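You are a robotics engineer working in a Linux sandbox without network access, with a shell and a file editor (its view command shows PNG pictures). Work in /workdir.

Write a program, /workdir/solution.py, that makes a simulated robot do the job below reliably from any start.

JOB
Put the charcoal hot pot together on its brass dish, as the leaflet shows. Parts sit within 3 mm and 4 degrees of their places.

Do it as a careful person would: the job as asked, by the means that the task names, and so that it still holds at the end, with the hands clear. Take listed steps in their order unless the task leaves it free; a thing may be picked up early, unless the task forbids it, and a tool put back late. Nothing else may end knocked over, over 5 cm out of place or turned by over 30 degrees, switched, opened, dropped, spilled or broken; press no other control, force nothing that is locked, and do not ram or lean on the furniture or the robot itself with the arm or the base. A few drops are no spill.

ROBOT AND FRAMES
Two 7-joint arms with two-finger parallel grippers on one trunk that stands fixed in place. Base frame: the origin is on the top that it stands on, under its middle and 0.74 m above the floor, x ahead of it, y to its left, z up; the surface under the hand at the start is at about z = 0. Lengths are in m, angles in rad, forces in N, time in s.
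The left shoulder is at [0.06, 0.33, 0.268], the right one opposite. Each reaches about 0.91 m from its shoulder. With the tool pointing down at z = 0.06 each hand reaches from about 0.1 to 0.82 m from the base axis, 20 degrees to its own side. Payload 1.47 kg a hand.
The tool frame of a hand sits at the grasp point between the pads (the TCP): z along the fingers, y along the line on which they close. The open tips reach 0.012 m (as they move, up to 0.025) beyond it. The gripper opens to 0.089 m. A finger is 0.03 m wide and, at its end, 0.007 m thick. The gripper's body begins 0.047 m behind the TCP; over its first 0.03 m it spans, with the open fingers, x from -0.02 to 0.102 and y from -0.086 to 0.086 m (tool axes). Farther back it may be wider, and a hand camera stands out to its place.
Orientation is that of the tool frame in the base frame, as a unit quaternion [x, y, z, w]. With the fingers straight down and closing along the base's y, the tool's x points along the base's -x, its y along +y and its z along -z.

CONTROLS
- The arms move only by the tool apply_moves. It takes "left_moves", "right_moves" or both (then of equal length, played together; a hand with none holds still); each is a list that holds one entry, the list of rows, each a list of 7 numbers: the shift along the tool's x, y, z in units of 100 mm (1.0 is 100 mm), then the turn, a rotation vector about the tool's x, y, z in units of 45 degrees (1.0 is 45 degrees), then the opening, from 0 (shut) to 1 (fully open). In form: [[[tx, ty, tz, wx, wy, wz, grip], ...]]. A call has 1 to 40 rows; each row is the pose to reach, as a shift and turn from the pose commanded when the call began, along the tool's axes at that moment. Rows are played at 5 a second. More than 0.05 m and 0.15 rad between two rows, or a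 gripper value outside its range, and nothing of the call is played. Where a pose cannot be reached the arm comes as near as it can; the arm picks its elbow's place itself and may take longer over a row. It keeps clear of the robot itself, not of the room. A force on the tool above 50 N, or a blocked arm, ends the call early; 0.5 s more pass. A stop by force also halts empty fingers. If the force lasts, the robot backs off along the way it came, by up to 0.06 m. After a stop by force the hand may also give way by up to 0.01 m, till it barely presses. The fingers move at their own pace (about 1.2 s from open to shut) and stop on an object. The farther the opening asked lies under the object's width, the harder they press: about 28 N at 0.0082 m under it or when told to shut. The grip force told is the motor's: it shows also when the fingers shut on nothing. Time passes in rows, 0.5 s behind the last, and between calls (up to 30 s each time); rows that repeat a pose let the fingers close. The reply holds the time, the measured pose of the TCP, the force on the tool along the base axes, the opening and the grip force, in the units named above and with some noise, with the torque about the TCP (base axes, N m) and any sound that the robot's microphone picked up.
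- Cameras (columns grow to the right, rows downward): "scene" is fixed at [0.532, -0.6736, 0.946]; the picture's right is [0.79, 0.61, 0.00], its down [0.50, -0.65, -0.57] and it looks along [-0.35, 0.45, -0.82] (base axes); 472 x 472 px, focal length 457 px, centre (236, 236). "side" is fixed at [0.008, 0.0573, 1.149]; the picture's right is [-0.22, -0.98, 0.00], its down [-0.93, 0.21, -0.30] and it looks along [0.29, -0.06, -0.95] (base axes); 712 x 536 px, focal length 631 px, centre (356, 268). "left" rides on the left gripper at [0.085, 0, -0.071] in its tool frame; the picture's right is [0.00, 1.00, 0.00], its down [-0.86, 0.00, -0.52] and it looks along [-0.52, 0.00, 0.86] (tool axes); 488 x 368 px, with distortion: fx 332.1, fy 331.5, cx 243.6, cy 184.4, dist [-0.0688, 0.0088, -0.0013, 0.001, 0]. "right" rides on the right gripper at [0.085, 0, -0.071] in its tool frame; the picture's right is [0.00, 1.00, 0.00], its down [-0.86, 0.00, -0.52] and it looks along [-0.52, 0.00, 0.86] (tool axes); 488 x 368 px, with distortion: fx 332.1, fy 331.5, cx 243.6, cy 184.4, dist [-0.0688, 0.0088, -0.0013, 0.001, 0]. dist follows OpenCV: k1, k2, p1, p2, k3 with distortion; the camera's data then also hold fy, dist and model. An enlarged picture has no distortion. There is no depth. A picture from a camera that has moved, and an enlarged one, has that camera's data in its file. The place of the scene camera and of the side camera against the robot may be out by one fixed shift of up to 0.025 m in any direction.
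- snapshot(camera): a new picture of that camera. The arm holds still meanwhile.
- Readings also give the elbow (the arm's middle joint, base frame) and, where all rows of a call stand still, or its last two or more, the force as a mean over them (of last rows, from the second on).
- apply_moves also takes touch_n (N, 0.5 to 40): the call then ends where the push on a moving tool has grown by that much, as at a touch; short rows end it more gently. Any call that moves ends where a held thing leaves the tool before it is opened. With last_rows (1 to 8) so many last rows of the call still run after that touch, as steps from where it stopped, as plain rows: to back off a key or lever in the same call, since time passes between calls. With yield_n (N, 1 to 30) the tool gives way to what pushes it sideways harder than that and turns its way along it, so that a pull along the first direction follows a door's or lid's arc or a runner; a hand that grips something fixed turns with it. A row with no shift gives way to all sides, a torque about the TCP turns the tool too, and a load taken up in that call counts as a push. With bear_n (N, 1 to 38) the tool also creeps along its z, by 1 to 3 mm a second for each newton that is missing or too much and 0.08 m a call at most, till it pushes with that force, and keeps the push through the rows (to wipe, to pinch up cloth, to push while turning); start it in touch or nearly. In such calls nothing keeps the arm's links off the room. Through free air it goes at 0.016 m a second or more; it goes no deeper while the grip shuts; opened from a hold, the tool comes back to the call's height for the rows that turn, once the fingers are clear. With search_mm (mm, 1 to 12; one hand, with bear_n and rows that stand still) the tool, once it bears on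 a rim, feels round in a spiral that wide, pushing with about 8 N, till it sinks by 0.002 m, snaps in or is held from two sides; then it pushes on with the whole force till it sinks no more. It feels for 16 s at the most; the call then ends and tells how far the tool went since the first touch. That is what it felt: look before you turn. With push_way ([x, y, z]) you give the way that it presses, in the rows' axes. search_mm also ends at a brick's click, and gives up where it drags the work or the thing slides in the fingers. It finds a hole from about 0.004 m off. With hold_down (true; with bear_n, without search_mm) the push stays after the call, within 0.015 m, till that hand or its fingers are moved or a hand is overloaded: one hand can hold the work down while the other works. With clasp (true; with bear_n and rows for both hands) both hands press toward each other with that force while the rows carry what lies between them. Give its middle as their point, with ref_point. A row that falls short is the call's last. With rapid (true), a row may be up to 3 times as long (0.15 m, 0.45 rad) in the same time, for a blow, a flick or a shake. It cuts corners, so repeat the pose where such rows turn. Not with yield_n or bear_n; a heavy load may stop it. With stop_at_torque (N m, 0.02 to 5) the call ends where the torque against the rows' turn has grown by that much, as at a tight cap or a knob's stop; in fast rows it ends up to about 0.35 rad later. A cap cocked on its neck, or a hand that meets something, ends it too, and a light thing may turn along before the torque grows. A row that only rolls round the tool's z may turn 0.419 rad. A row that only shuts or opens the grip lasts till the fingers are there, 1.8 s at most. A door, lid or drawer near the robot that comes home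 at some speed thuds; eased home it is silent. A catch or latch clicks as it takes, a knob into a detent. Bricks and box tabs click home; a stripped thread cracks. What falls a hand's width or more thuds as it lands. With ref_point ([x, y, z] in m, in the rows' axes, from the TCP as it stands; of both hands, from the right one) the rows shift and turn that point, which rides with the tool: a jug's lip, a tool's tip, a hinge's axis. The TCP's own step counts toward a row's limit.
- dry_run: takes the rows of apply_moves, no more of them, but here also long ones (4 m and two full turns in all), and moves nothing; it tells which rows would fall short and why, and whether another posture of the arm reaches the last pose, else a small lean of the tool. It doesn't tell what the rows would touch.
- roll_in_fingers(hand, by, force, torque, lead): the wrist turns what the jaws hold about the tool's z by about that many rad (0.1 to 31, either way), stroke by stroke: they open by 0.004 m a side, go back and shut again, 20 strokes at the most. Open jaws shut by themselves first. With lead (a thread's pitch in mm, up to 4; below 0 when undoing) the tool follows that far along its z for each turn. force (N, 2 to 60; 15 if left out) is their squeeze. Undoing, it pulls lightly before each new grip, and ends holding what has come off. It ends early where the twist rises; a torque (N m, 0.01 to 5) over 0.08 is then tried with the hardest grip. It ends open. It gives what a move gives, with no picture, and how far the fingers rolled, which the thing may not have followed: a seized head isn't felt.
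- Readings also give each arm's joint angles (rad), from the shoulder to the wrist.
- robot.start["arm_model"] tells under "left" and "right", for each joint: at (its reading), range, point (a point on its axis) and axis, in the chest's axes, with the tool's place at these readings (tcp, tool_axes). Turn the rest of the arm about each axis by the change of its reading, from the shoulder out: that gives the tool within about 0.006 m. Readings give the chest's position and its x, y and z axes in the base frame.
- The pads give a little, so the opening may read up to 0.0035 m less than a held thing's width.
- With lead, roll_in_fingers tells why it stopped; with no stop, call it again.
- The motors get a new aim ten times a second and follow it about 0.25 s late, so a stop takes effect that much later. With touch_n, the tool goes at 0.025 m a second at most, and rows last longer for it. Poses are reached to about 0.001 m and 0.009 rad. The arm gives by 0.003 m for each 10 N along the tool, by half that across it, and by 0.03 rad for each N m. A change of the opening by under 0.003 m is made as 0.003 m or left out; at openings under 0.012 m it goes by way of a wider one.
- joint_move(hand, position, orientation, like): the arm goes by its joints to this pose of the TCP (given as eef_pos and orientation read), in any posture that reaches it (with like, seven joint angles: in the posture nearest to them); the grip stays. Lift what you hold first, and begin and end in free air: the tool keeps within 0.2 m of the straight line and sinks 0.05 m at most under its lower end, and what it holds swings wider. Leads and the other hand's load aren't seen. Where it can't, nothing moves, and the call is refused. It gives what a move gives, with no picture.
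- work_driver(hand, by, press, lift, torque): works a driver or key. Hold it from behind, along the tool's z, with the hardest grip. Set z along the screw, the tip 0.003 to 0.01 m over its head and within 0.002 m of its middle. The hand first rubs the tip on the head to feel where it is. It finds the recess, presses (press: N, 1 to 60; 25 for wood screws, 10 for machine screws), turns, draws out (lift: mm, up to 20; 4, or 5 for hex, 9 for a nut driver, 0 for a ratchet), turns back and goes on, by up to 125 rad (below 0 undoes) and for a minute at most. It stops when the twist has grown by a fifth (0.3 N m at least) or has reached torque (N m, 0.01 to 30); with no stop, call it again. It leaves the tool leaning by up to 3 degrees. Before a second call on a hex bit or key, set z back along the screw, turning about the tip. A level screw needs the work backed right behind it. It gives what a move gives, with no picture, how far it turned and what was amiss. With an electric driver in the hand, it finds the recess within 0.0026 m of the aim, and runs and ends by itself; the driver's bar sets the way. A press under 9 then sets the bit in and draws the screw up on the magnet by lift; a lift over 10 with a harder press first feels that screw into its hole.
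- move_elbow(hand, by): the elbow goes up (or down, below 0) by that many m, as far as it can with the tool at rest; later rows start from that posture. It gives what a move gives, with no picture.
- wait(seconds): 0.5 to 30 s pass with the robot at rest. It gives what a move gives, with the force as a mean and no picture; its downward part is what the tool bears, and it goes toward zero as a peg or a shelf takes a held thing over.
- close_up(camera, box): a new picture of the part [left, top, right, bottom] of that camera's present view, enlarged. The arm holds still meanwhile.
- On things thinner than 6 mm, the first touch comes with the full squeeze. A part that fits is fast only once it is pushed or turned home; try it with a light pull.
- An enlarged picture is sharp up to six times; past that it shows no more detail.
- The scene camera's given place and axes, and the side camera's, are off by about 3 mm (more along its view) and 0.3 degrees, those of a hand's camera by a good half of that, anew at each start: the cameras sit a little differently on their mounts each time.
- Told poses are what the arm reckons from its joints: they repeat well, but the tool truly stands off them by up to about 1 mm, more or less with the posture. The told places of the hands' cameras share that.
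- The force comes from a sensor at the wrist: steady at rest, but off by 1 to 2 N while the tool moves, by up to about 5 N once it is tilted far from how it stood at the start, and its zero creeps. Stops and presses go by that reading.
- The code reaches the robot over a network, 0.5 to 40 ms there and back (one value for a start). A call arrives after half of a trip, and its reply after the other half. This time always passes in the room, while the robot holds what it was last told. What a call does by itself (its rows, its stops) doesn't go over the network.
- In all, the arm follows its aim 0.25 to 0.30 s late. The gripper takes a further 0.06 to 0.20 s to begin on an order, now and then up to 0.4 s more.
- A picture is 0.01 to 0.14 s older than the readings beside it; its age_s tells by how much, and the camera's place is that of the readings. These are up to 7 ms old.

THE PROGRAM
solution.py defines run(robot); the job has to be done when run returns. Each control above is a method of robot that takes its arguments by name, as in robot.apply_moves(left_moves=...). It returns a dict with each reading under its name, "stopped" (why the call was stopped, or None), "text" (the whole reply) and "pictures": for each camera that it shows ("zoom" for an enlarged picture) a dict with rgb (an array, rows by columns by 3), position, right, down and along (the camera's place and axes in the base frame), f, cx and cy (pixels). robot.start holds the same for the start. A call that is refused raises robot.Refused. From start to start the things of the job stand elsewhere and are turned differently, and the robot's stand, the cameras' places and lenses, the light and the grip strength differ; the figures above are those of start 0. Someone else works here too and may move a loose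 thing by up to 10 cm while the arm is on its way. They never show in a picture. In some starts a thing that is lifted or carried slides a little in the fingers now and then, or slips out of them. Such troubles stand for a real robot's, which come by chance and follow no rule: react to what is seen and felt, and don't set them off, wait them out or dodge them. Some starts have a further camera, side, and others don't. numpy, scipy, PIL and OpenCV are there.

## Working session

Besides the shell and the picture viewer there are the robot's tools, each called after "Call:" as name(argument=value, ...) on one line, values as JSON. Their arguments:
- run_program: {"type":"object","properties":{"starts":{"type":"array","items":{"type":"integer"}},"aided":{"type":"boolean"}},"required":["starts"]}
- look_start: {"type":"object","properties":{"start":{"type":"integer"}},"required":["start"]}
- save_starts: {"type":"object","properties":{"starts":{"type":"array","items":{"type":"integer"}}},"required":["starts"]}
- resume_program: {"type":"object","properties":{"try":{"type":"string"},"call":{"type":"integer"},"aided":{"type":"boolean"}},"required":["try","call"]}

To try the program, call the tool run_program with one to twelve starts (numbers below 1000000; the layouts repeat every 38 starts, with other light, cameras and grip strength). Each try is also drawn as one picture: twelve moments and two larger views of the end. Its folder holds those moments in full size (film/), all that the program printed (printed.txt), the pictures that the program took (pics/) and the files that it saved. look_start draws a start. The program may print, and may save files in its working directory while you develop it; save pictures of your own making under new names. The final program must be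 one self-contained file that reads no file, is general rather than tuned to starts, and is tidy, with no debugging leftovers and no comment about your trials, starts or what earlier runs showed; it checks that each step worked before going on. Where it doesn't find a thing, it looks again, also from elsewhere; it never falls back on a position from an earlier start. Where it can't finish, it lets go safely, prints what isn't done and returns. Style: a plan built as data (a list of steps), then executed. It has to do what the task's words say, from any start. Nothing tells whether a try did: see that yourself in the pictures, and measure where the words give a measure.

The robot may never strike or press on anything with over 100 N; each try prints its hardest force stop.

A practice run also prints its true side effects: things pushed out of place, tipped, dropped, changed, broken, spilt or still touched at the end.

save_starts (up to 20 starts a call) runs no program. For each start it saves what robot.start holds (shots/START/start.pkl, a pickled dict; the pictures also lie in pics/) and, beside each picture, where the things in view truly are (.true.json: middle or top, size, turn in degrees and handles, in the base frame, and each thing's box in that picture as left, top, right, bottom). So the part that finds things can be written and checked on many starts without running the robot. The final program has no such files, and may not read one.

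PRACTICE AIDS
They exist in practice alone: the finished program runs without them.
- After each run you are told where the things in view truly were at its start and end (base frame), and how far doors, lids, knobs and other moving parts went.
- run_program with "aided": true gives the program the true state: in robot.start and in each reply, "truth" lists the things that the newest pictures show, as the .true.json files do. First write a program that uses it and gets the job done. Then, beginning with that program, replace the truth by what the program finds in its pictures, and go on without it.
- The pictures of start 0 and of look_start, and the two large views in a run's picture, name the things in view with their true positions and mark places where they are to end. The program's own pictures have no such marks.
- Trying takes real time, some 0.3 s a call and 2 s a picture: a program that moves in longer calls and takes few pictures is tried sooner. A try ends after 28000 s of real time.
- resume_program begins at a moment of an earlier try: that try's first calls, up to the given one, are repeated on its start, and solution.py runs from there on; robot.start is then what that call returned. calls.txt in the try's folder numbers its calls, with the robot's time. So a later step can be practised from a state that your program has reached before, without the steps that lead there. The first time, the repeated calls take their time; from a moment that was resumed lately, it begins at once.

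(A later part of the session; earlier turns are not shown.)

```bash
cd /workdir/dev && cat s0_head.py s2_vision.py
```

```text
"""Assemble the charcoal hot pot on its brass dish.

The hand cameras find each part by fitting its known shape to the edges in the pictures.
One hand fetches a part while the other watches it being lined up over its seat.
PLAN, near the end of the file, lists the steps; run() carries them out.
"""
import itertools
from collections import namedtuple
from contextlib import suppress
from functools import lru_cache

import cv2
import numpy as np
from scipy.spatial.transform import Rotation

MM = 0.001
DEG = np.pi / 180
UP = np.array([0.0, 0.0, 1.0])


class Trouble(Exception):
    """A step did not go as meant; it may be tried again."""


class OutOfReach(Trouble):
    """A hand cannot get to where it is wanted."""


class NoGrasp(Trouble):
    """A part lies so that no hand can take it to where it is wanted."""


# ---------------------------------------------------------------- poses (4 x 4 matrices)

def frame(position=(0, 0, 0), turn=(0, 0, 0)):
    pose = np.eye(4)
    pose[:3, :3] = cv2.Rodrigues(np.array(turn, float))[0]
    pose[:3, 3] = position
    return pose


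def spun(angle):
    return frame(turn=(0, 0, angle))


def pitched(angle):
    return frame(turn=(0, angle, 0))


def lifted(pose, rise):
    return frame(rise * UP) @ pose


def inverse(pose):
    return np.linalg.inv(pose)


def apply(pose, points):
    return points @ pose[:3, :3].T + pose[:3, 3]


def length(vector):
    return np.linalg.norm(vector, axis=-1)


def unit(vector):
    return vector / np.maximum(length(vector), 1e-12)[..., None]


def wrap(angle, period=2 * np.pi):
    return (angle + period / 2) % period - period / 2


def bearing(vector):
    return np.arctan2(vector[1], vector[0])


def heading(angle):
    return np.array([np.cos(angle), np.sin(angle), 0.0])


def around(count):
    return np.arange(count) * 2 * np.pi / count


def turn_of(pose):
    return Rotation.from_matrix(pose[:3, :3]).as_rotvec()


def is_near(pose, other, shift, turn):
    miss = inverse(pose) @ other
    return length(miss[:3, 3]) < shift and length(turn_of(miss)) < turn


def swing(start, end):
    """The shortest rotation (as a vector) that takes one direction to another."""
    axis = np.cross(start, end)
    return unit(axis) * np.arctan2(length(axis), start @ end)


def tilt_of(pose):
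    return np.arccos(np.clip(pose[2, 2], -1, 1))


def yaw_of(pose):
    return np.arctan2(pose[1, 0] - pose[0, 1], pose[0, 0] + pose[1, 1])


FLIP = frame(turn=(np.pi, 0, 0))


def pointing_down(position, yaw, pitch=0.0):
    """A tool pose with the fingers down and the camera on the side that yaw names."""
    return frame(position, (0, 0, yaw)) @ FLIP @ pitched(pitch)


# ---------------------------------------------------------------- fitting shapes to pictures

def camera_pose(picture):
    pose = np.eye(4)
    pose[:3] = np.c_[picture["right"], picture["down"], picture["along"], picture["position"]]
    return frame(pose[:3, 3], turn_of(pose))


def ramp(value, zero, one):
    return np.clip((value - zero) / (one - zero), 0, 1)


def sample(image, pixels):
    return cv2.remap(image, pixels.astype(np.float32), None, cv2.INTER_LINEAR,
                     borderMode=cv2.BORDER_REPLICATE)


def colour_maps(rgb):
    """How well each pixel suits brass, copper, dark and steel, each from 0 to 1."""
    red, green, blue = cv2.split(cv2.GaussianBlur(rgb.astype(np.float32), (0, 0), 1) + 6)
    redness, yellowness = np.log(red / green), np.log(green / blue)
    brass = ramp(yellowness, 0.28, 0.5) * ramp(yellowness - redness, 0.05, 0.22)
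    copper = ramp(redness, 0.3, 0.45) * ramp(yellowness - redness, 0.25, 0.1)
    dark = ramp(red, 150, 110) * ramp(redness + yellowness, 0.65, 0.4)
    steel = ramp(green, 45, 85) * ramp(redness + yellowness, 0.75, 0.45)
    return cv2.merge([brass, copper, dark, steel])


class View:
    """An undistorted picture, with the poses of its camera and of the hand that bears it."""

    def __init__(self, picture, camera, tool, opening):
        self.rgb, self.focal = picture["rgb"], picture["f"]
        self.centre = np.array([picture["cx"], picture["cy"]]) - 0.5
        self.size = np.array(self.rgb.shape[1::-1])
        self.camera, self.tool = camera, tool
        self.fingers = fingers(tool, opening)
        self.colours = colour_maps(self.rgb)
        self.pyramid = [cv2.GaussianBlur(np.sqrt(self.rgb.astype(np.float32) + 5), (0, 0), 0.7)]
        for _ in range(3):
            self.pyramid.append(cv2.pyrDown(self.pyramid[-1]))

    @property
    def eye(self):
        return self.camera[:3, 3]

    def project(self, points):
        local = (points - self.eye) @ self.camera[:3, :3]
        return local[..., :2] / np.maximum(local[..., 2:], 0.01) * self.focal + self.centre

    def sees(self, points, blockers=()):
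        pixels = self.project(points)
        seen = ((pixels > 3) & (pixels < self.size - 4)).all(1)
        for shape, pose in [*self.fingers, *blockers]:
            into = inverse(pose)
            seen[seen] = ~shape.hides(apply(into, points[seen]), apply(into, self.eye))
        return seen

    def edges_of(self, body, blockers):
        """The body's edge samples that show in this view, in its own frame."""
        edges = body.shape.edges_from(apply(inverse(body.pose), self.eye))
        return edges[self.sees(apply(body.pose, edges[:, :3]), blockers)]

    def match(self, edges, spread):
        """Seek picture edges across the samples: gives normals, offsets (pixels) and weights."""
        level = int(np.clip(np.log2(spread / 2), 0, 3))
        pixels = self.project(edges[:, :3])
        along = unit(self.project(edges[:, :3] + 1e-5 * edges[:, 3:]) - pixels)
        normals = along[:, ::-1] * (1, -1)
        reach = int(2.5 * spread / 2 ** level + 2)
        steps = np.arange(-reach, reach + 0.1, 0.5)
        strip = pixels[:, None] / 2 ** level + steps[:, None] * normals[:, None]
        shades = sum(sample(self.pyramid[level], strip + k * along[:, None]) for k in (-1.5, 0, 1.5)) / 3
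        slope = length(shades[:, 2:] - shades[:, :-2])
        before, here, after = slope[:, :-2], slope[:, 1:-1], slope[:, 2:]
        peak = (here > before) & (here >= after)
        between = peak * 0.25 * (before - after) / np.minimum(before - 2 * here + after, -1e-6)
        offsets = (steps[2:-2] + between) * 2 ** level
        votes = peak * here ** 2 / (here ** 2 + 0.25 ** 2) * np.exp(-0.5 * (offsets / spread) ** 2)
        return normals, (votes * offsets).sum(1) / (votes.sum(1) + 1e-9), votes.max(1)

    def pull(self, edges, middle, width):
        """Normal equations for the shift and turn (about `middle`) that the edges ask for."""
        normals, offsets, weights = self.match(edges, width)
        points = edges[:, :3]
        flow = (self.project(points + 1e-5 * np.eye(3)[:, None]) - self.project(points)) / 1e-5
        by_shift = (flow * normals).sum(2).T
        jacobian = np.c_[by_shift, np.cross(points - middle, by_shift)]
        weighted = jacobian.T * weights / (weights + 0.3)
        return weighted @ jacobian, weighted @ offsets

    def scale(self, point):
        """Pixels to the metre at that point."""
        return self.focal / length(point - self.eye)

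    def colour_match(self, body, blockers):
        """How well the picture suits the body's colour at each skin sample that shows."""
        skin, colours = body.shape.skin_from(apply(inverse(body.pose), self.eye))
        points = apply(body.pose, skin)
        seen = self.sees(points, blockers)
        column, row = np.round(self.project(points[seen])).astype(int).T
        return self.colours[row, column, colours[seen]]


# How far a fit may take a pose from its guess: x, y, z, tilt about x and y, yaw.
FREE = np.array([0.02, 0.02, 0.01, 0.3, 0.3, 0.3])
LEVEL = np.array([0.02, 0.02, 0.3 * MM, 0.001, 0.001, 0.05])
SNUG = np.array([0.8 * MM, 0.8 * MM, 0.1 * MM, 0.001, 0.001, 0.001])
CONVINCING, CERTAIN = 0.45, 0.6  # the qualities at which a fit is believed, and a search ended


def fit(body, views, blockers=(), spread=4 * MM, slack=FREE, rounds=14):
    """Move the body until its edges lie on those of the pictures, from `spread` away at most."""
    start, gone = body.pose, np.zeros(6)
    for turn in range(rounds):
        if turn % 5 == 0:
            shown = [(view, view.edges_of(body, blockers)) for view in views]
        middle = middle_of(body)
        firmness, pull = np.diag(slack ** -2.0), -gone / slack ** 2
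        for view, edges in shown:
            if len(edges) >= 12:
                widest = max(spread * view.scale(middle), 1.0)
                width = widest * (0.8 / widest) ** min(1, turn / (rounds - 3))
                matrix, vector = view.pull(moved_edges(body.pose, edges), middle, width)
                firmness += matrix / (2.5 * width) ** 2
                pull += vector / (2.5 * width) ** 2
        step = np.linalg.solve(firmness, pull)
        gone += step
        body = nudged(body, step)
    drift = 0.0 if body.shape.fold else yaw_of(inverse(start) @ body.pose)
    return Body(body.shape, body.pose @ spun(-drift))


def doubt(body, view, blockers, slack):
    """The covariance of a pose that was fitted to this view alone."""
    firmness = np.diag(slack ** -2.0)
    edges = view.edges_of(body, blockers)
    if len(edges) >= 12:
        matrix, _ = view.pull(moved_edges(body.pose, edges), middle_of(body), 1.0)
        firmness += matrix / (len(edges) + 50) / (0.1 * MM * view.scale(middle_of(body))) ** 2
    return inverse(firmness)


def votes(body, views, blockers=()):
    edge_votes, colour_votes = [np.zeros(15)], [np.zeros(1)]
    for view in views:
        edges = view.edges_of(body, blockers)
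        if len(edges):
            width = max(0.7, 0.3 * MM * view.scale(middle_of(body)))
            edge_votes.append(view.match(moved_edges(body.pose, edges), width)[2])
            colour_votes.append(view.colour_match(body, blockers))
    return np.concatenate(edge_votes).mean(), np.concatenate(colour_votes).mean()


def quality(body, views, blockers=()):
    """How well edges and colours bear out that the body is there, from 0 to 1."""
    edge, colour = votes(body, views, blockers)
    return edge * ramp(colour, -0.1, 0.35)


def showing(body, views, blockers):
    """The views that show a fair share of the body."""
    return [view for view in views if view.sees(cloud_of(body)[::10], blockers).mean() > 0.3]


def ranked(rated):
    return sorted(rated, key=lambda entry: -entry[0])


def best_of(bodies, views, blockers):
    """The quality and the body that suits the views best."""
    return ranked((quality(body, views, blockers), body) for body in bodies)[0]


def best_turn(body, views, blockers=(), slack=FREE):
    """The body, turned about its axis so that its window, handles, knobs or fins match."""
    shape, pose = body
    if not shape.fold:
        return body
    turns = np.arange(0, 2 * np.pi / shape.fold, 4 * DEG)
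    lines = shape.lines_from(10 * UP)
    telling = lines[np.abs(np.cross(unit(lines[:, :3] * (1, 1, 0)), lines[:, 3:])[:, 2]) < 0.999999]
    edges = np.vstack([moved_edges(spun(turn), telling[::len(telling) // 150 + 1]) for turn in turns])
    scores = np.zeros(len(edges))
    for view in views:
        seen = view.sees(apply(pose, edges[:, :3]), [body, *blockers])
        if seen.any():
            width = max(1.0, 1.2 * MM * view.scale(middle_of(body)))
            scores[seen] += view.match(moved_edges(pose, edges[seen]), width)[2] - 0.2
    scores = scores.reshape(len(turns), -1).sum(1)
    peaks = np.flatnonzero((scores >= np.roll(scores, 1)) & (scores >= np.roll(scores, -1)))
    rivals = [fit(Body(shape, pose @ spun(turns[k])), views, blockers, 2 * MM, slack, rounds=7)
              for k in sorted(peaks, key=lambda k: -scores[k])[:3]]
    return best_of(rivals, views, blockers)[1]


def best_fit(body, views, blockers=(), slack=FREE):
    """Fit from several guesses about the given one; gives the quality and body of the best."""
    strides = [stride for stride in np.diag([5 * MM] * 3 + [0.15] * 3)[:5] if (stride < slack).all()]
    fits = [fit(body, views, blockers, 1.2 * MM, slack, rounds=10)]
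    fits += [fit(nudged(body, step), views, blockers, 3 * MM, slack)
             for step in [np.zeros(6), *strides, *np.negative(strides)]]
    best = best_of(fits, views, blockers)[1]
    return best_of([best, fit(best, views, blockers, MM, slack, rounds=10)], views, blockers)


def window_bearing(stand, views):
    """The side on which the window, 45 degrees wide, breaks the fire stand's smooth wall."""
    outward = np.array([heading(angle) for angle in around(720)])
    wall = STAND.radius * outward + np.arange(8, 40)[:, None, None] * MM * UP
    jambs, clutter, shown = np.zeros((3, 720))
    for view in views:
        points = wall + fit(stand, [view], (), 1.5 * MM, LEVEL).pose[:3, 3]
        facing = ramp((unit(view.eye - points[0]) * outward).sum(1), 0.1, 0.4)
        shades = sample(view.pyramid[0], view.project(points))
        jambs += facing * length(np.roll(shades, 1, 1) - np.roll(shades, -1, 1)).mean(0)
        clutter += facing * length(shades[3:] - shades[:-3]).mean(0)
        shown += facing
    jambs, clutter = jambs / (shown + 0.3), clutter / (shown + 0.3)
    score = (np.roll(jambs, 45) + np.roll(jambs, -45)) * sum(np.roll(clutter, k) for k in range(-45, 46)) ** 2
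    return around(720)[score.argmax()]


def find_leaflet(views, places):
    """The leaflet, facing the robot from about one of the places; gives its quality and body."""
    face, rated = LEAFLET.edges_from(np.array([-1, 0, 0.3]))[::4], []
    for pose in map(frame, places):
        edges = moved_edges(pose, face)
        shown = [(view, edges[view.sees(edges[:, :3])]) for view in views]
        weights = [view.match(seen, 7)[2] for view, seen in shown if len(seen)]
        rated.append((np.concatenate([np.zeros(15), *weights]).mean(), Body(LEAFLET, pose)))
    fits = [fit(body, views, (), 10 * MM, LEVEL) for _, body in ranked(rated)[:8]]
    return best_fit(best_of(fits, views, ())[1], views, (), LEVEL)


@lru_cache(maxsize=None)
def template(shape, tilt, direction, turn):
    """A shape's edges and colours as seen from above when it rests in that attitude."""
    pose = frame(turn=tilt * heading(direction)) @ spun(turn) @ frame(-shape.middle)
    pose[2, 3] -= apply(pose, shape.cloud)[:, 2].min()
    eye = apply(inverse(pose), 0.45 * UP)
    edges = moved_edges(pose, shape.edges_from(eye))
    edges = edges[np.abs(edges[:, 5]) < 0.8]
    skin, colours = shape.skin_from(eye)
    return pose, edges[::len(edges) // 160 + 1], apply(pose, skin), colours


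def attitudes(shape, tilts):
    for tilt in tilts:
        directions = around(max(1, round(16 * np.sin(tilt * DEG))))
        turns = around(3) / 6 if shape is BRIQUETTE else [0.0]
        yield from itertools.product([tilt * DEG], directions, turns)


class Sweep:
    """Edges and colours of several views, laid over each other on level planes above the table."""
    CELL, LAYER, MARGIN = 3 * MM, 8 * MM, 40

    def __init__(self, views, low, high):
        self.views = views
        self.origin = np.array(low) - self.MARGIN * self.CELL
        self.cells = ((np.array(high) - low) / self.CELL).astype(int)
        self.size = self.cells + 2 * self.MARGIN
        self.plans = [self.from_above(view) for view in views]
        self.layers = {}

    def from_above(self, view):
        """The view laid on the table: edge direction (2), colours (4) and where it shows (1)."""
        x, y = np.meshgrid(*[(np.arange(3 * count) - 1) * self.CELL / 3 for count in self.size])
        pixels = view.project(np.stack([x + self.origin[0], y + self.origin[1], 0 * x], -1))
        free = np.zeros(view.size[::-1], np.float32)
        free[4:-4, 4:-4] = 1
        for finger in view.fingers:
            for solid in finger.shape.solids:
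                outline = view.project(apply(finger.pose, solid.edges[:, :3])).astype(np.int32)
                cv2.fillConvexPoly(free, cv2.convexHull(outline), 0)
        free = sample(cv2.erode(free, np.ones((11, 11))), pixels)
        shades = sample(view.pyramid[0], pixels)
        dx, dy = (cv2.Sobel(shades, -1, *order, scale=1 / 8) for order in ((1, 0), (0, 1)))
        xx, yy, xy = (dx * dx).sum(2), (dy * dy).sum(2), (dx * dy).sum(2)
        direction = np.dstack([xx - yy, 2 * xy]) / (xx + yy + 0.25 ** 2)[..., None]
        plan = np.dstack([cv2.GaussianBlur(direction, (0, 0), 1.2), sample(view.colours, pixels),
                          np.ones_like(free)]) * free[..., None]
        return cv2.resize(plan, tuple(self.size), interpolation=cv2.INTER_AREA)

    def erase(self, body):
        """Take a body that has been found out of the views."""
        points = cloud_of(body)
        for view, plan in zip(self.views, self.plans):
            stretch = view.eye[2] / np.maximum(view.eye[2] - points[:, 2:], 0.02)
            shadow = view.eye + (points - view.eye) * stretch
            cells = np.round((shadow[:, :2] - self.origin) / self.CELL).astype(np.int32)
            mask = cv2.fillConvexPoly(np.zeros(plan.shape[:2], np.uint8), cv2.convexHull(cells), 1)
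            plan[mask > 0] = 0
        self.layers = {}

    def layer(self, index):
        if index not in self.layers:
            total = np.zeros((*self.size[::-1], 7), np.float32)
            for view, plan in zip(self.views, self.plans):
                share = index * self.LAYER / view.eye[2]
                warp = np.c_[np.eye(2) * (1 - share), share * (view.eye[:2] - self.origin) / self.CELL]
                total += cv2.warpAffine(plan, warp, tuple(self.size))
            self.layers[index] = np.moveaxis(total[..., :6] / (total[..., 6:] + 0.15), 2, 0).copy()
        return self.layers[index]

    def under(self, point):
        """What the views show at this offset from every place of the searched area."""
        column, row = np.round(point[:2] / self.CELL).astype(int) + self.MARGIN
        layer = self.layer(round(point[2] / self.LAYER))
        return layer[:, row:row + self.cells[1], column:column + self.cells[0]]

    def guesses(self, shape, attitude, floor):
        """The likeliest places of the shape in one attitude, as pairs of score and body."""
        pose, edges, skin, colours = template(shape, *attitude)
        edge_score, colour_score = np.zeros((2, *self.cells[::-1]), np.float32)
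        for edge in edges:
            maps, angle = self.under(edge[:3] + floor * UP), 2 * bearing(edge[3:])
            edge_score -= cv2.addWeighted(maps[0], np.cos(angle), maps[1], np.sin(angle), 0)
        for point, colour in zip(skin, colours):
            colour_score += self.under(point + floor * UP)[2 + colour]
        score = edge_score / len(edges) * ramp(colour_score / len(skin), 0.05, 0.6)
        main = np.bincount(colours).argmax()
        if COLOURS[main] in "bc":
            about = ring(min(shape.bound + 0.012, 0.115), floor)[::4, :3]
            score *= 1 - 0.9 * sum(self.under(point)[2 + main] for point in about) / len(about)
        for _ in range(3):
            _, best, _, cell = cv2.minMaxLoc(score)
            place = self.origin + (np.array(cell) + self.MARGIN) * self.CELL
            yield best, Body(shape, frame((*place, floor)) @ pose)
            cv2.circle(score, cell, 5, -1, -1)

    def find(self, shape, others, tilts, floors=(5 * MM,)):
        """Search for a shape clear of the other bodies; gives qualities and bodies, best first."""
        guesses = [guess for attitude in attitudes(shape, tilts) for floor in floors
                   for guess in self.guesses(shape, attitude, floor)]
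        found, places = [], np.zeros((0, 3))
        for _, body in ranked(guesses):
            if (length(places - middle_of(body)) < 0.035).sum() > len(tilts) or overlaps(body, others):
                continue
            places = np.vstack([places, middle_of(body)])
            views = showing(body, self.views, others)
            body = best_turn(fit(body, views, others, 4 * MM, rounds=10), views, others)
            if not overlaps(body, others):
                found = ranked(found + [(quality(body, views, others), body)])
            if len(places) >= 4 * len(tilts) or found and found[0][0] > CERTAIN:
                break
        return found


def overlaps(body, others):
    """Whether a body would stick in the table or in another body."""
    points = cloud_of(body)[::3]
    if points[:, 2].min() < -8 * MM:
        return True
    return any((shape.distance(apply(inverse(pose), points)) < 0).mean() > 0.1 for shape, pose in others
               if length(middle_of(body) - apply(pose, shape.middle)) < body.shape.bound + shape.bound)
```

```bash
cd /workdir/dev && cat s3_arm.py s9_debug.py x_drop.py ed.py
```

```text
# ---------------------------------------------------------------- one arm

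class Arm:
    """Moves one hand and takes pictures with its camera."""
    UPPER_ARM, FOREARM, CRANK, HAND = 0.298, 0.351, 0.076, 0.247

    def __init__(self, robot, name):
        self.robot, self.name = robot, name
        self.side = 1 if name == "left" else -1
        start = robot.start
        self.shoulder = np.add(start["arm_model"][name]["point"][0], start["chest position"])
        self.asked_opening = FULL_OPENING
        self.read(start)
        self.easy_joints = self.joints[:6] + [0.0]
        self.lens = start["pictures"][name]
        self.mount = inverse(self.pose) @ camera_pose(self.lens)
        self.camera_error = np.zeros(3)
        self.held = None  # a body in the tool's frame

    def read(self, reply):
        turn = Rotation.from_quat(reply[self.name + "_orientation"]).as_rotvec()
        self.pose = frame(reply[self.name + "_eef_pos"], turn)
        self.opening = reply[self.name + "_opening"]
        self.elbow = np.array(reply[self.name + "_elbow"])
        self.joints = list(reply[self.name + "_joint angles"])
        return reply

    def load(self):
        return Body(self.held.shape, self.pose @ self.held.pose)

    def note_load(self, body):
        self.held = Body(body.shape, inverse(self.pose) @ body.pose)

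    def placing(self, pose):
        """The tool pose that brings the held part to a pose."""
        return pose @ inverse(self.held.pose)

    def polar(self, pose):
        """Radius, bearing and height about the shoulder; the wrist's turn; the tool's lean."""
        out = pose[:3, 3] - self.shoulder
        lean = swing(-UP, pose[:3, 2])
        yaw = bearing((frame(turn=-lean) @ pose)[:3, 0])
        return np.r_[length(out[:2]), bearing(out), pose[2, 3], wrap(yaw - bearing(out)), lean[:2]]

    def from_polar(self, values):
        radius, angle, z, turn, *lean = values
        position = np.r_[self.shoulder[:2], z] + radius * heading(angle)
        return frame(position, lean + [0]) @ spun(angle + turn) @ FLIP

    def posture(self, pose):
        """With the elbow up: the back of the hand, the wrist, and the way the forearm points."""
        axis = pose[:3, 2]
        heel = pose[:3, 3] - self.HAND * axis
        forearm = (heel - self.shoulder) * (1, 1, 0)
        for _ in range(2):
            wrist = heel - self.CRANK * unit(forearm - (forearm @ axis) * axis)
            span = wrist - self.shoulder
            bend = (self.FOREARM ** 2 + span @ span - self.UPPER_ARM ** 2) / (2 * self.FOREARM * length(span))
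            slope = np.arcsin(unit(span)[2]) - np.arccos(min(bend, 1)) - 0.22
            forearm = np.cos(slope) * heading(bearing(span)) + np.sin(slope) * UP
        return heel, wrist, forearm

    def strain(self, pose):
        """How awkward a tool pose is for the arm: about 0 at ease, infinite out of reach."""
        heel, wrist, forearm = self.posture(pose)
        crank, span = unit(heel - wrist), length(wrist - self.shoulder)
        ahead = (wrist - self.shoulder) @ heading(bearing(heel - self.shoulder))
        bend = np.arctan2(forearm @ crank, forearm @ pose[:3, 2])
        turn = np.arccos(np.clip(crank @ pose[:3, 0], -1, 1))
        if not (0.115 < span < 0.635 and ahead > 0.06 and bend > 0.3 and turn < 2.75 and heel[2] < 0.63):
            return np.inf
        return (0.05 * turn + 2 * max(0, turn - 2.2) + 2 * max(0, 0.7 - bend)
                + 20 * max(0, 0.14 - ahead) + 20 * max(0, span - 0.59))

    def limbs(self, pose=None, opening=None):
        """Fingers, palm, wrist and forearm as bodies: where they are, or would be at a pose."""
        pose = self.pose if pose is None else pose
        heel, wrist, forearm = self.posture(pose)
        return [*fingers(pose, opening or self.opening), Body(PALM, pose),
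                Body(LINK, frame(heel, swing(UP, unit(wrist - heel)))),
                Body(LINK, frame(wrist - 0.08 * forearm, swing(UP, -forearm)))]

    def cloud(self, pose, opening=None):
        """Points all over the limbs and the held part at a tool pose."""
        clouds = [apply(limb.pose, limb.shape.cloud[::3]) for limb in self.limbs(pose, opening)]
        return np.vstack(clouds + ([apply(pose, cloud_of(self.held))] if self.held else []))

    def way(self, start, end, step=0.04):
        """Poses along a straight line, bent round the arm's foot, that spare the wrist's stop."""
        first, last = self.polar(start), self.polar(end)
        values = np.linspace(first, last, 50)
        out = np.linspace(start[:2, 3], end[:2, 3], 50) - self.shoulder[:2]
        values[:, 0] = np.maximum(length(out), min(first[0], last[0], 0.26))
        values[:, 1] = bearing(out.T)
        radius, angle, z, turn, *lean = np.diff(values, axis=0).T
        strides = np.maximum(length(np.c_[radius, angle * values[1:, 0], z]),
                             0.3 * (np.abs(angle + turn) + np.hypot(*lean)))
        gone = np.r_[0, np.cumsum(strides + 1e-9)]
        marks = np.linspace(0, gone[-1], int(gone[-1] / step) + 2)[1:]
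        return [self.from_polar([np.interp(mark, gone, column) for column in values.T]) for mark in marks]

    def route(self, goals, step):
        """The way through several poses."""
        return [pose for start, end in zip([self.pose] + goals, goals) for pose in self.way(start, end, step)]

    def viewpoints(self, target, azimuth, slant, distance, aside=0.0):
        """Poses from which the camera looks down at a target about like that, the easiest first."""
        options = []
        for turn, change, ahead, further in itertools.product(
                (0, -0.35, 0.35), np.arange(-0.6, 0.7, 0.15), (-0.12, 0, 0.12), (0, -0.04, 0.04, 0.09)):
            pose = pointing_down(target, azimuth + turn, 0.42 + ahead - slant - change)
            sight = apply(pitched(-0.42 - ahead), (distance + further) * UP) + (0, aside, 0)
            pose = pose @ frame(-sight - self.mount[:3, 3])
            cost = self.strain(pose) + abs(turn) + abs(change) + 0.5 * abs(ahead) + 5 * abs(further)
            options += [(-cost, pose)] if cost < np.inf else []
        return [pose for _, pose in ranked(options)]

    def rows(self, poses):
        rows, turn = [], np.zeros(3)
        for pose in poses:
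            step = inverse(self.pose) @ pose
            short = turn_of(step)
            turn = min(short, short - 2 * np.pi * unit(short), key=lambda t: length(t - turn))
            rows.append(np.r_[step[:3, 3] / 0.1, turn / (np.pi / 4),
                              self.asked_opening / FULL_OPENING].tolist())
        return {self.name + "_moves": [rows]}

    def is_at(self, pose):
        return is_near(self.pose, pose, 7 * MM, 4 * DEG)

    def is_twisted(self):
        """Whether the wrist has folded over to the wrong side."""
        return self.joints[5] < 0.1 or abs(self.joints[4]) > 2

    def can_follow(self, goals):
        """Ask the robot whether the hand can pass through these poses from where it is."""
        try:
            return "fall short" not in self.robot.dry_run(**self.rows(self.route(goals, 0.15)[:40]))["text"]
        except self.robot.Refused:
            return False

    def play(self, poses, **guard):
        """Pass through the poses; tells why the arm was stopped on the way, if it was."""
        for first in range(0, len(poses), 20):
            stretch = poses[first:first + 20]
            try:
                reply = self.read(self.robot.apply_moves(**self.rows(stretch), **guard))
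            except self.robot.Refused as refusal:
                raise OutOfReach(f"the {self.name} hand cannot move so: {refusal}") from refusal
            if reply["stopped"]:
                return reply["stopped"]
            if not self.is_at(stretch[-1]):
                raise OutOfReach(f"the {self.name} hand fell short")
        return None

    def go(self, *goals, step=0.04):
        """Move through free air and come to rest."""
        stopped = self.play(self.route(list(goals), step) + [goals[-1]])
        if stopped:
            raise Trouble(f"the {self.name} hand was {stopped}")

    def feel(self, goal, force, step):
        """Move slowly toward a pose, until the hand is there or meets something."""
        self.play(self.way(self.pose, goal, step), touch_n=force)

    def grip(self, opening):
        if opening != self.asked_opening or opening == 0:
            self.asked_opening = float(np.clip(opening, 0, FULL_OPENING))
            self.play([self.pose] * 3)

    def unwind(self, pose):
        """Go to a pose by the joints, in a posture like the one the arm began in."""
        orientation = Rotation.from_matrix(pose[:3, :3]).as_quat().tolist()
        with suppress(self.robot.Refused):
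            self.read(self.robot.joint_move(hand=self.name, position=pose[:3, 3].tolist(),
                                            orientation=orientation, like=self.easy_joints))

    def raise_elbow(self):
        """Bring the elbow back over the arm if turning the wrist has swung it aside."""
        out = self.posture(self.pose)[1] - self.shoulder
        if abs((self.elbow - self.shoulder) @ unit(np.cross(UP, out))) > 0.08:
            with suppress(self.robot.Refused):
                self.read(self.robot.move_elbow(hand=self.name, by=0.3))

    def look(self, points=None):
        """A picture of the whole field of view, or one enlarged around the points."""
        size = np.array(self.lens["rgb"].shape[1::-1])
        low, high = np.zeros(2), size
        if points is not None:
            local = apply(inverse(self.pose @ self.mount), points)
            pixels = (local[:, :2] / np.maximum(local[:, 2:], 0.02) * self.lens["f"]
                      + (self.lens["cx"], self.lens["cy"]))
            low, high = np.clip(pixels.min(0) - 16, 0, size), np.clip(pixels.max(0) + 16, 0, size)
            half = size / 2 * max(((high - low) / size).max(), 0.2)
            centre = np.clip((low + high) / 2, half, size - half)
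            low, high = centre - half, centre + half
        box = [int(round(value)) for value in (*low, *high)]
        picture = self.robot.close_up(camera=self.name, box=box)["pictures"]["zoom"]
        told = camera_pose(picture)
        tool = told @ inverse(self.mount)
        return View(picture, told @ frame(self.camera_error), tool, self.opening)




# ---- development hooks (never in the final file)
import time as _t, pickle as _p, traceback as _tb, builtins as _b
_LOG=open('log.txt','w');_S=dict(t=0,n=0,t0=_t.time(),calls=0)
def _log(*a): _b.print(f"{_S['t']:6.1f} c{_S['calls']}",*a,file=_LOG,flush=True)
def print(*a): _log('PRINT',*a);_b.print(*[str(x)[:160] for x in a])
def _ps(p): return f"{(p[:3,3]*1000).round(1)} tilt {tilt_of(p)/DEG:.1f} yaw {yaw_of(p)/DEG:.1f}"
def _st(s): return f"{(s[:3]*1000).round(1)} {(s[3:]/DEG).round(1)}"
def _wrap(cls,name,after=None,before=None):
    f=getattr(cls,name)
    def g(*a,**k):
        if before: before(*a,**k)
        r=f(*a,**k)
        if after: after(r,*a,**k)
        return r
    setattr(cls,name,g)
def _read(r,arm,reply): _S['t']=reply.get('time',0);_S['last']=reply
_wrap(Arm,'read',_read)
def _look(v,arm,points=None):
    _S['n']+=1;v.n=_S['n'];v.who=arm.name[0]
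    _p.dump(dict(png=cv2.imencode('.png',v.rgb)[1],f=v.focal,c=v.centre+.5,pose=v.camera,tool=v.tool,opening=arm.opening),open(f'v{v.n:03d}.pkl','wb'))
_wrap(Arm,'look',_look)
_FITS=[]
_bf=best_fit
def best_fit(body,views,blockers=(),slack=FREE):
    t=_t.process_time();q,b=_bf(body,views,blockers,slack)
    e=votes(b,views,blockers)
    _log(f"   fit#{len(_FITS)}",body.shape.name,[v.who+str(v.n) for v in views],f"q {q:.2f} ({e[0]:.2f}/{e[1]:.2f}) n {sum(len(v.edges_of(b,blockers)) for v in views)} moved",_st(step_between(body,b)),f"{_t.process_time()-t:.1f}s")
    _FITS.append(dict(name=body.shape.name,guess=body.pose,pose=b.pose,q=q,views=[v.n for v in views],slack=slack,blockers=[(o.shape.name,o.pose) for o in [*blockers,*(views[0].fingers[2:] if views else [])]]))
    return q,b
_wrap(Job,'relate',lambda r,job,body,*a:_log('  relate',body.shape.name,r and _ps(inverse(job.seated(body.shape).pose)@r.pose)))
_wrap(Job,'locate',lambda r,job,s:_log(' located',s.name,_ps(r.pose),(middle_of(r)*1000).round(1)))
_wrap(Job,'fit_part',lambda r,job,p:_log(' DONE',p.name,'site',_ps(job.site)))
_wrap(Job,'free_spot',lambda r,*a:_log(' spot',r.round(3)))
_wrap(Job,'choose_grasp',lambda r,job,arm,body,*a:_log(' grasp',arm.name,*(('pitch',round(tilt_of(r[1]@FLIP)/DEG),arm.polar(body.pose@r[1]).round(2),arm.polar(r[2]@r[1]).round(2),'tilt',round(tilt_of(r[2])/DEG)) if r else ['none'])))
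_wrap(Arm,'feel',lambda r,arm,goal,force,step:_log('  feel',r,'left',((goal[:3,3]-arm.pose[:3,3])*1000).round(1),'F',_S['last'][arm.name+'_ft_force'],str(_S['last']['stopped'])[:60]))
_wrap(Arm,'grip',lambda r,arm,o:o<.089 and _log('  grip',arm.name,round(o,4),arm.opening))
_wrap(Arm,'can_follow',lambda r,arm,o:r or _log('  cannot follow'))
_wrap(Sweep,'find',lambda r,sw,shape,*a,**k:_log('  sweep',shape.name,[(round(float(q),2),(middle_of(b)*1000).round().tolist(),round(tilt_of(b.pose)/DEG)) for q,b in r[:3]]))
_wrap(Job,'park',lambda r,job,arm:_log('  park',arm.name,np.round(arm.joints,2)))
_wrap(Arm,'unwind',lambda r,arm,p:_log('  UNWIND',arm.name,arm.is_at(p)))
_co=carry_out
def carry_out(job,step):
    _log('STEP',step.title)
    if _S.get('state'):
        s=_S.pop('state');N={x.name:x for x in [*SEATS,LEAFLET]};job.site=s['site'];job.built=[N[n] for n in s['built']];job.loose={N[n]:Body(N[n],p) for n,p in s['loose']}
        for a,c in zip(job.arms,s['cam']): a.camera_error=c
    _p.dump(dict(site=job.site,built=[s.name for s in job.built],loose=[(s.name,b.pose) for s,b in job.loose.items()],cam=[a.camera_error for a in job.arms],title=step.title),open(f"state{_S['calls']}.pkl",'wb'))
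    r=_co(job,step)
    if 'truth' in _S:
        T=_S['truth'];d=np.array(T['brass dish']['centre'])
        _log(' TRUE',*[f"{n.split()[-1]}{((np.array(t['centre'])-d*(1,1,0))*1000).round().astype(int).tolist()}y{t['yaw']:.0f}t{t['tilt']}" for n,t in T.items() if length((t['centre']-d)[:2])<.03])
    if step.action.__name__=='calibrate': _log(' calib',[(a.camera_error*1000).round(2) for a in job.arms],_ps(job.site))
    return r
class _R:
    def __init__(s,r): s.r=r
    def __getattr__(s,k):
        f=getattr(s.r,k)
        if k in('start','Refused'): return f
        def g(**a):
            _S['calls']+=1
            r=f(**a)
            if r.get('truth'): _S.setdefault('truth',{}).update({t['name']:t for t in (r['truth']['things'] if isinstance(r['truth'],dict) else r['truth'])})
            if k=='apply_moves' and 'out of reach' in r['text']: _log('   SHORT',[r[n+'_eef_pos']+r[n+'_joint angles'] for n in('left','right') if n+'_moves' in a])
            if k=='dry_run' and 'fall short' in r['text']: _log('   dry',r['text'][:200])
            if k=='apply_moves' and (r['stopped'] and 'touch_n' not in a or r.get('sound')): _log('   STOP',r['stopped'],r.get('sound'))
            return r
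        return g
_run=run
def _resume(s):
    _S['state']=s;del PLAN[:[x.title for x in PLAN].index(s['title'])]
def run(robot):
    for n in('left','right'):
        if n not in robot.start['pictures']: robot.start['pictures'][n]=robot.snapshot(camera=n)['pictures'][n]
    try: _run(_R(robot))
    except Exception: _log(_tb.format_exc());raise
    finally:
        _p.dump(_FITS,open('fits.pkl','wb'));_b.print(f"robot {_S['t']:.0f}s real {_t.time()-_S['t0']:.0f}s cpu {_t.process_time():.0f}s pics {_S['n']}")

# ---- drop tests: open the fingers during the carry
_DROP=None
_ins=Job.insert
def _insert(job,arm,seat):
    global _DROP
    if _DROP is None:
        rng=np.random.default_rng(int(abs(job.arms[0].lens['f'])*1000)+_SEED)
        w=np.array([1,1,1.5,1.5,1.5,2,2.5,3,3]);names=list(PARTS)
        _DROP={names[k]:rng.uniform(.02,.17) for k in rng.choice(9,3,False,w/w.sum())}
        _log('DROPS',{s.name:round(d,3) for s,d in _DROP.items()})
    shape=arm.held.shape
    if shape not in _DROP: return _ins(job,arm,seat)
    d=_DROP.pop(shape)
    poses=job.course(arm,arm.placing(lifted(seat,PARTS[shape].halts[0]*MM)));job.make_way(arm,poses)
    poses=arm.route(poses,.03)
    k=next(i for i,p in enumerate(poses) if job.off_axis((p@arm.held.pose)[:3,3])<d+.02)
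    if k>6: arm.play(poses[:k-5]);poses=poses[k-5:];k=5
    rows=arm.rows(poses[:k+3])
    for r in rows[arm.name+'_moves'][0][k:]: r[6]=min(1,(arm.opening+.014)/FULL_OPENING)
    arm.read(arm.robot.apply_moves(**rows))
    raise Trouble(f"TEST DROP {shape.name} at {(arm.load().pose[:3,3]-job.site[:3,3]).round(3)}")
Job.insert=_insert
_SEED=0
class Ed:
    def __init__(s,f): s.f='/workdir/dev/'+f;s.s=open(s.f).read()
    def __enter__(s): return s
    def __exit__(s,t,*a):
        if t is None: open(s.f,'w').write(s.s)
    def __call__(s,a,b):
        assert s.s.count(a)==1,(s.s.count(a),a)
        s.s=s.s.replace(a,b)
    def cut(s,a,b,new):
        i=s.s.index(a);j=s.s.index(b,i) if b else len(s.s)
        s.s=s.s[:i]+new+s.s[j:]
```

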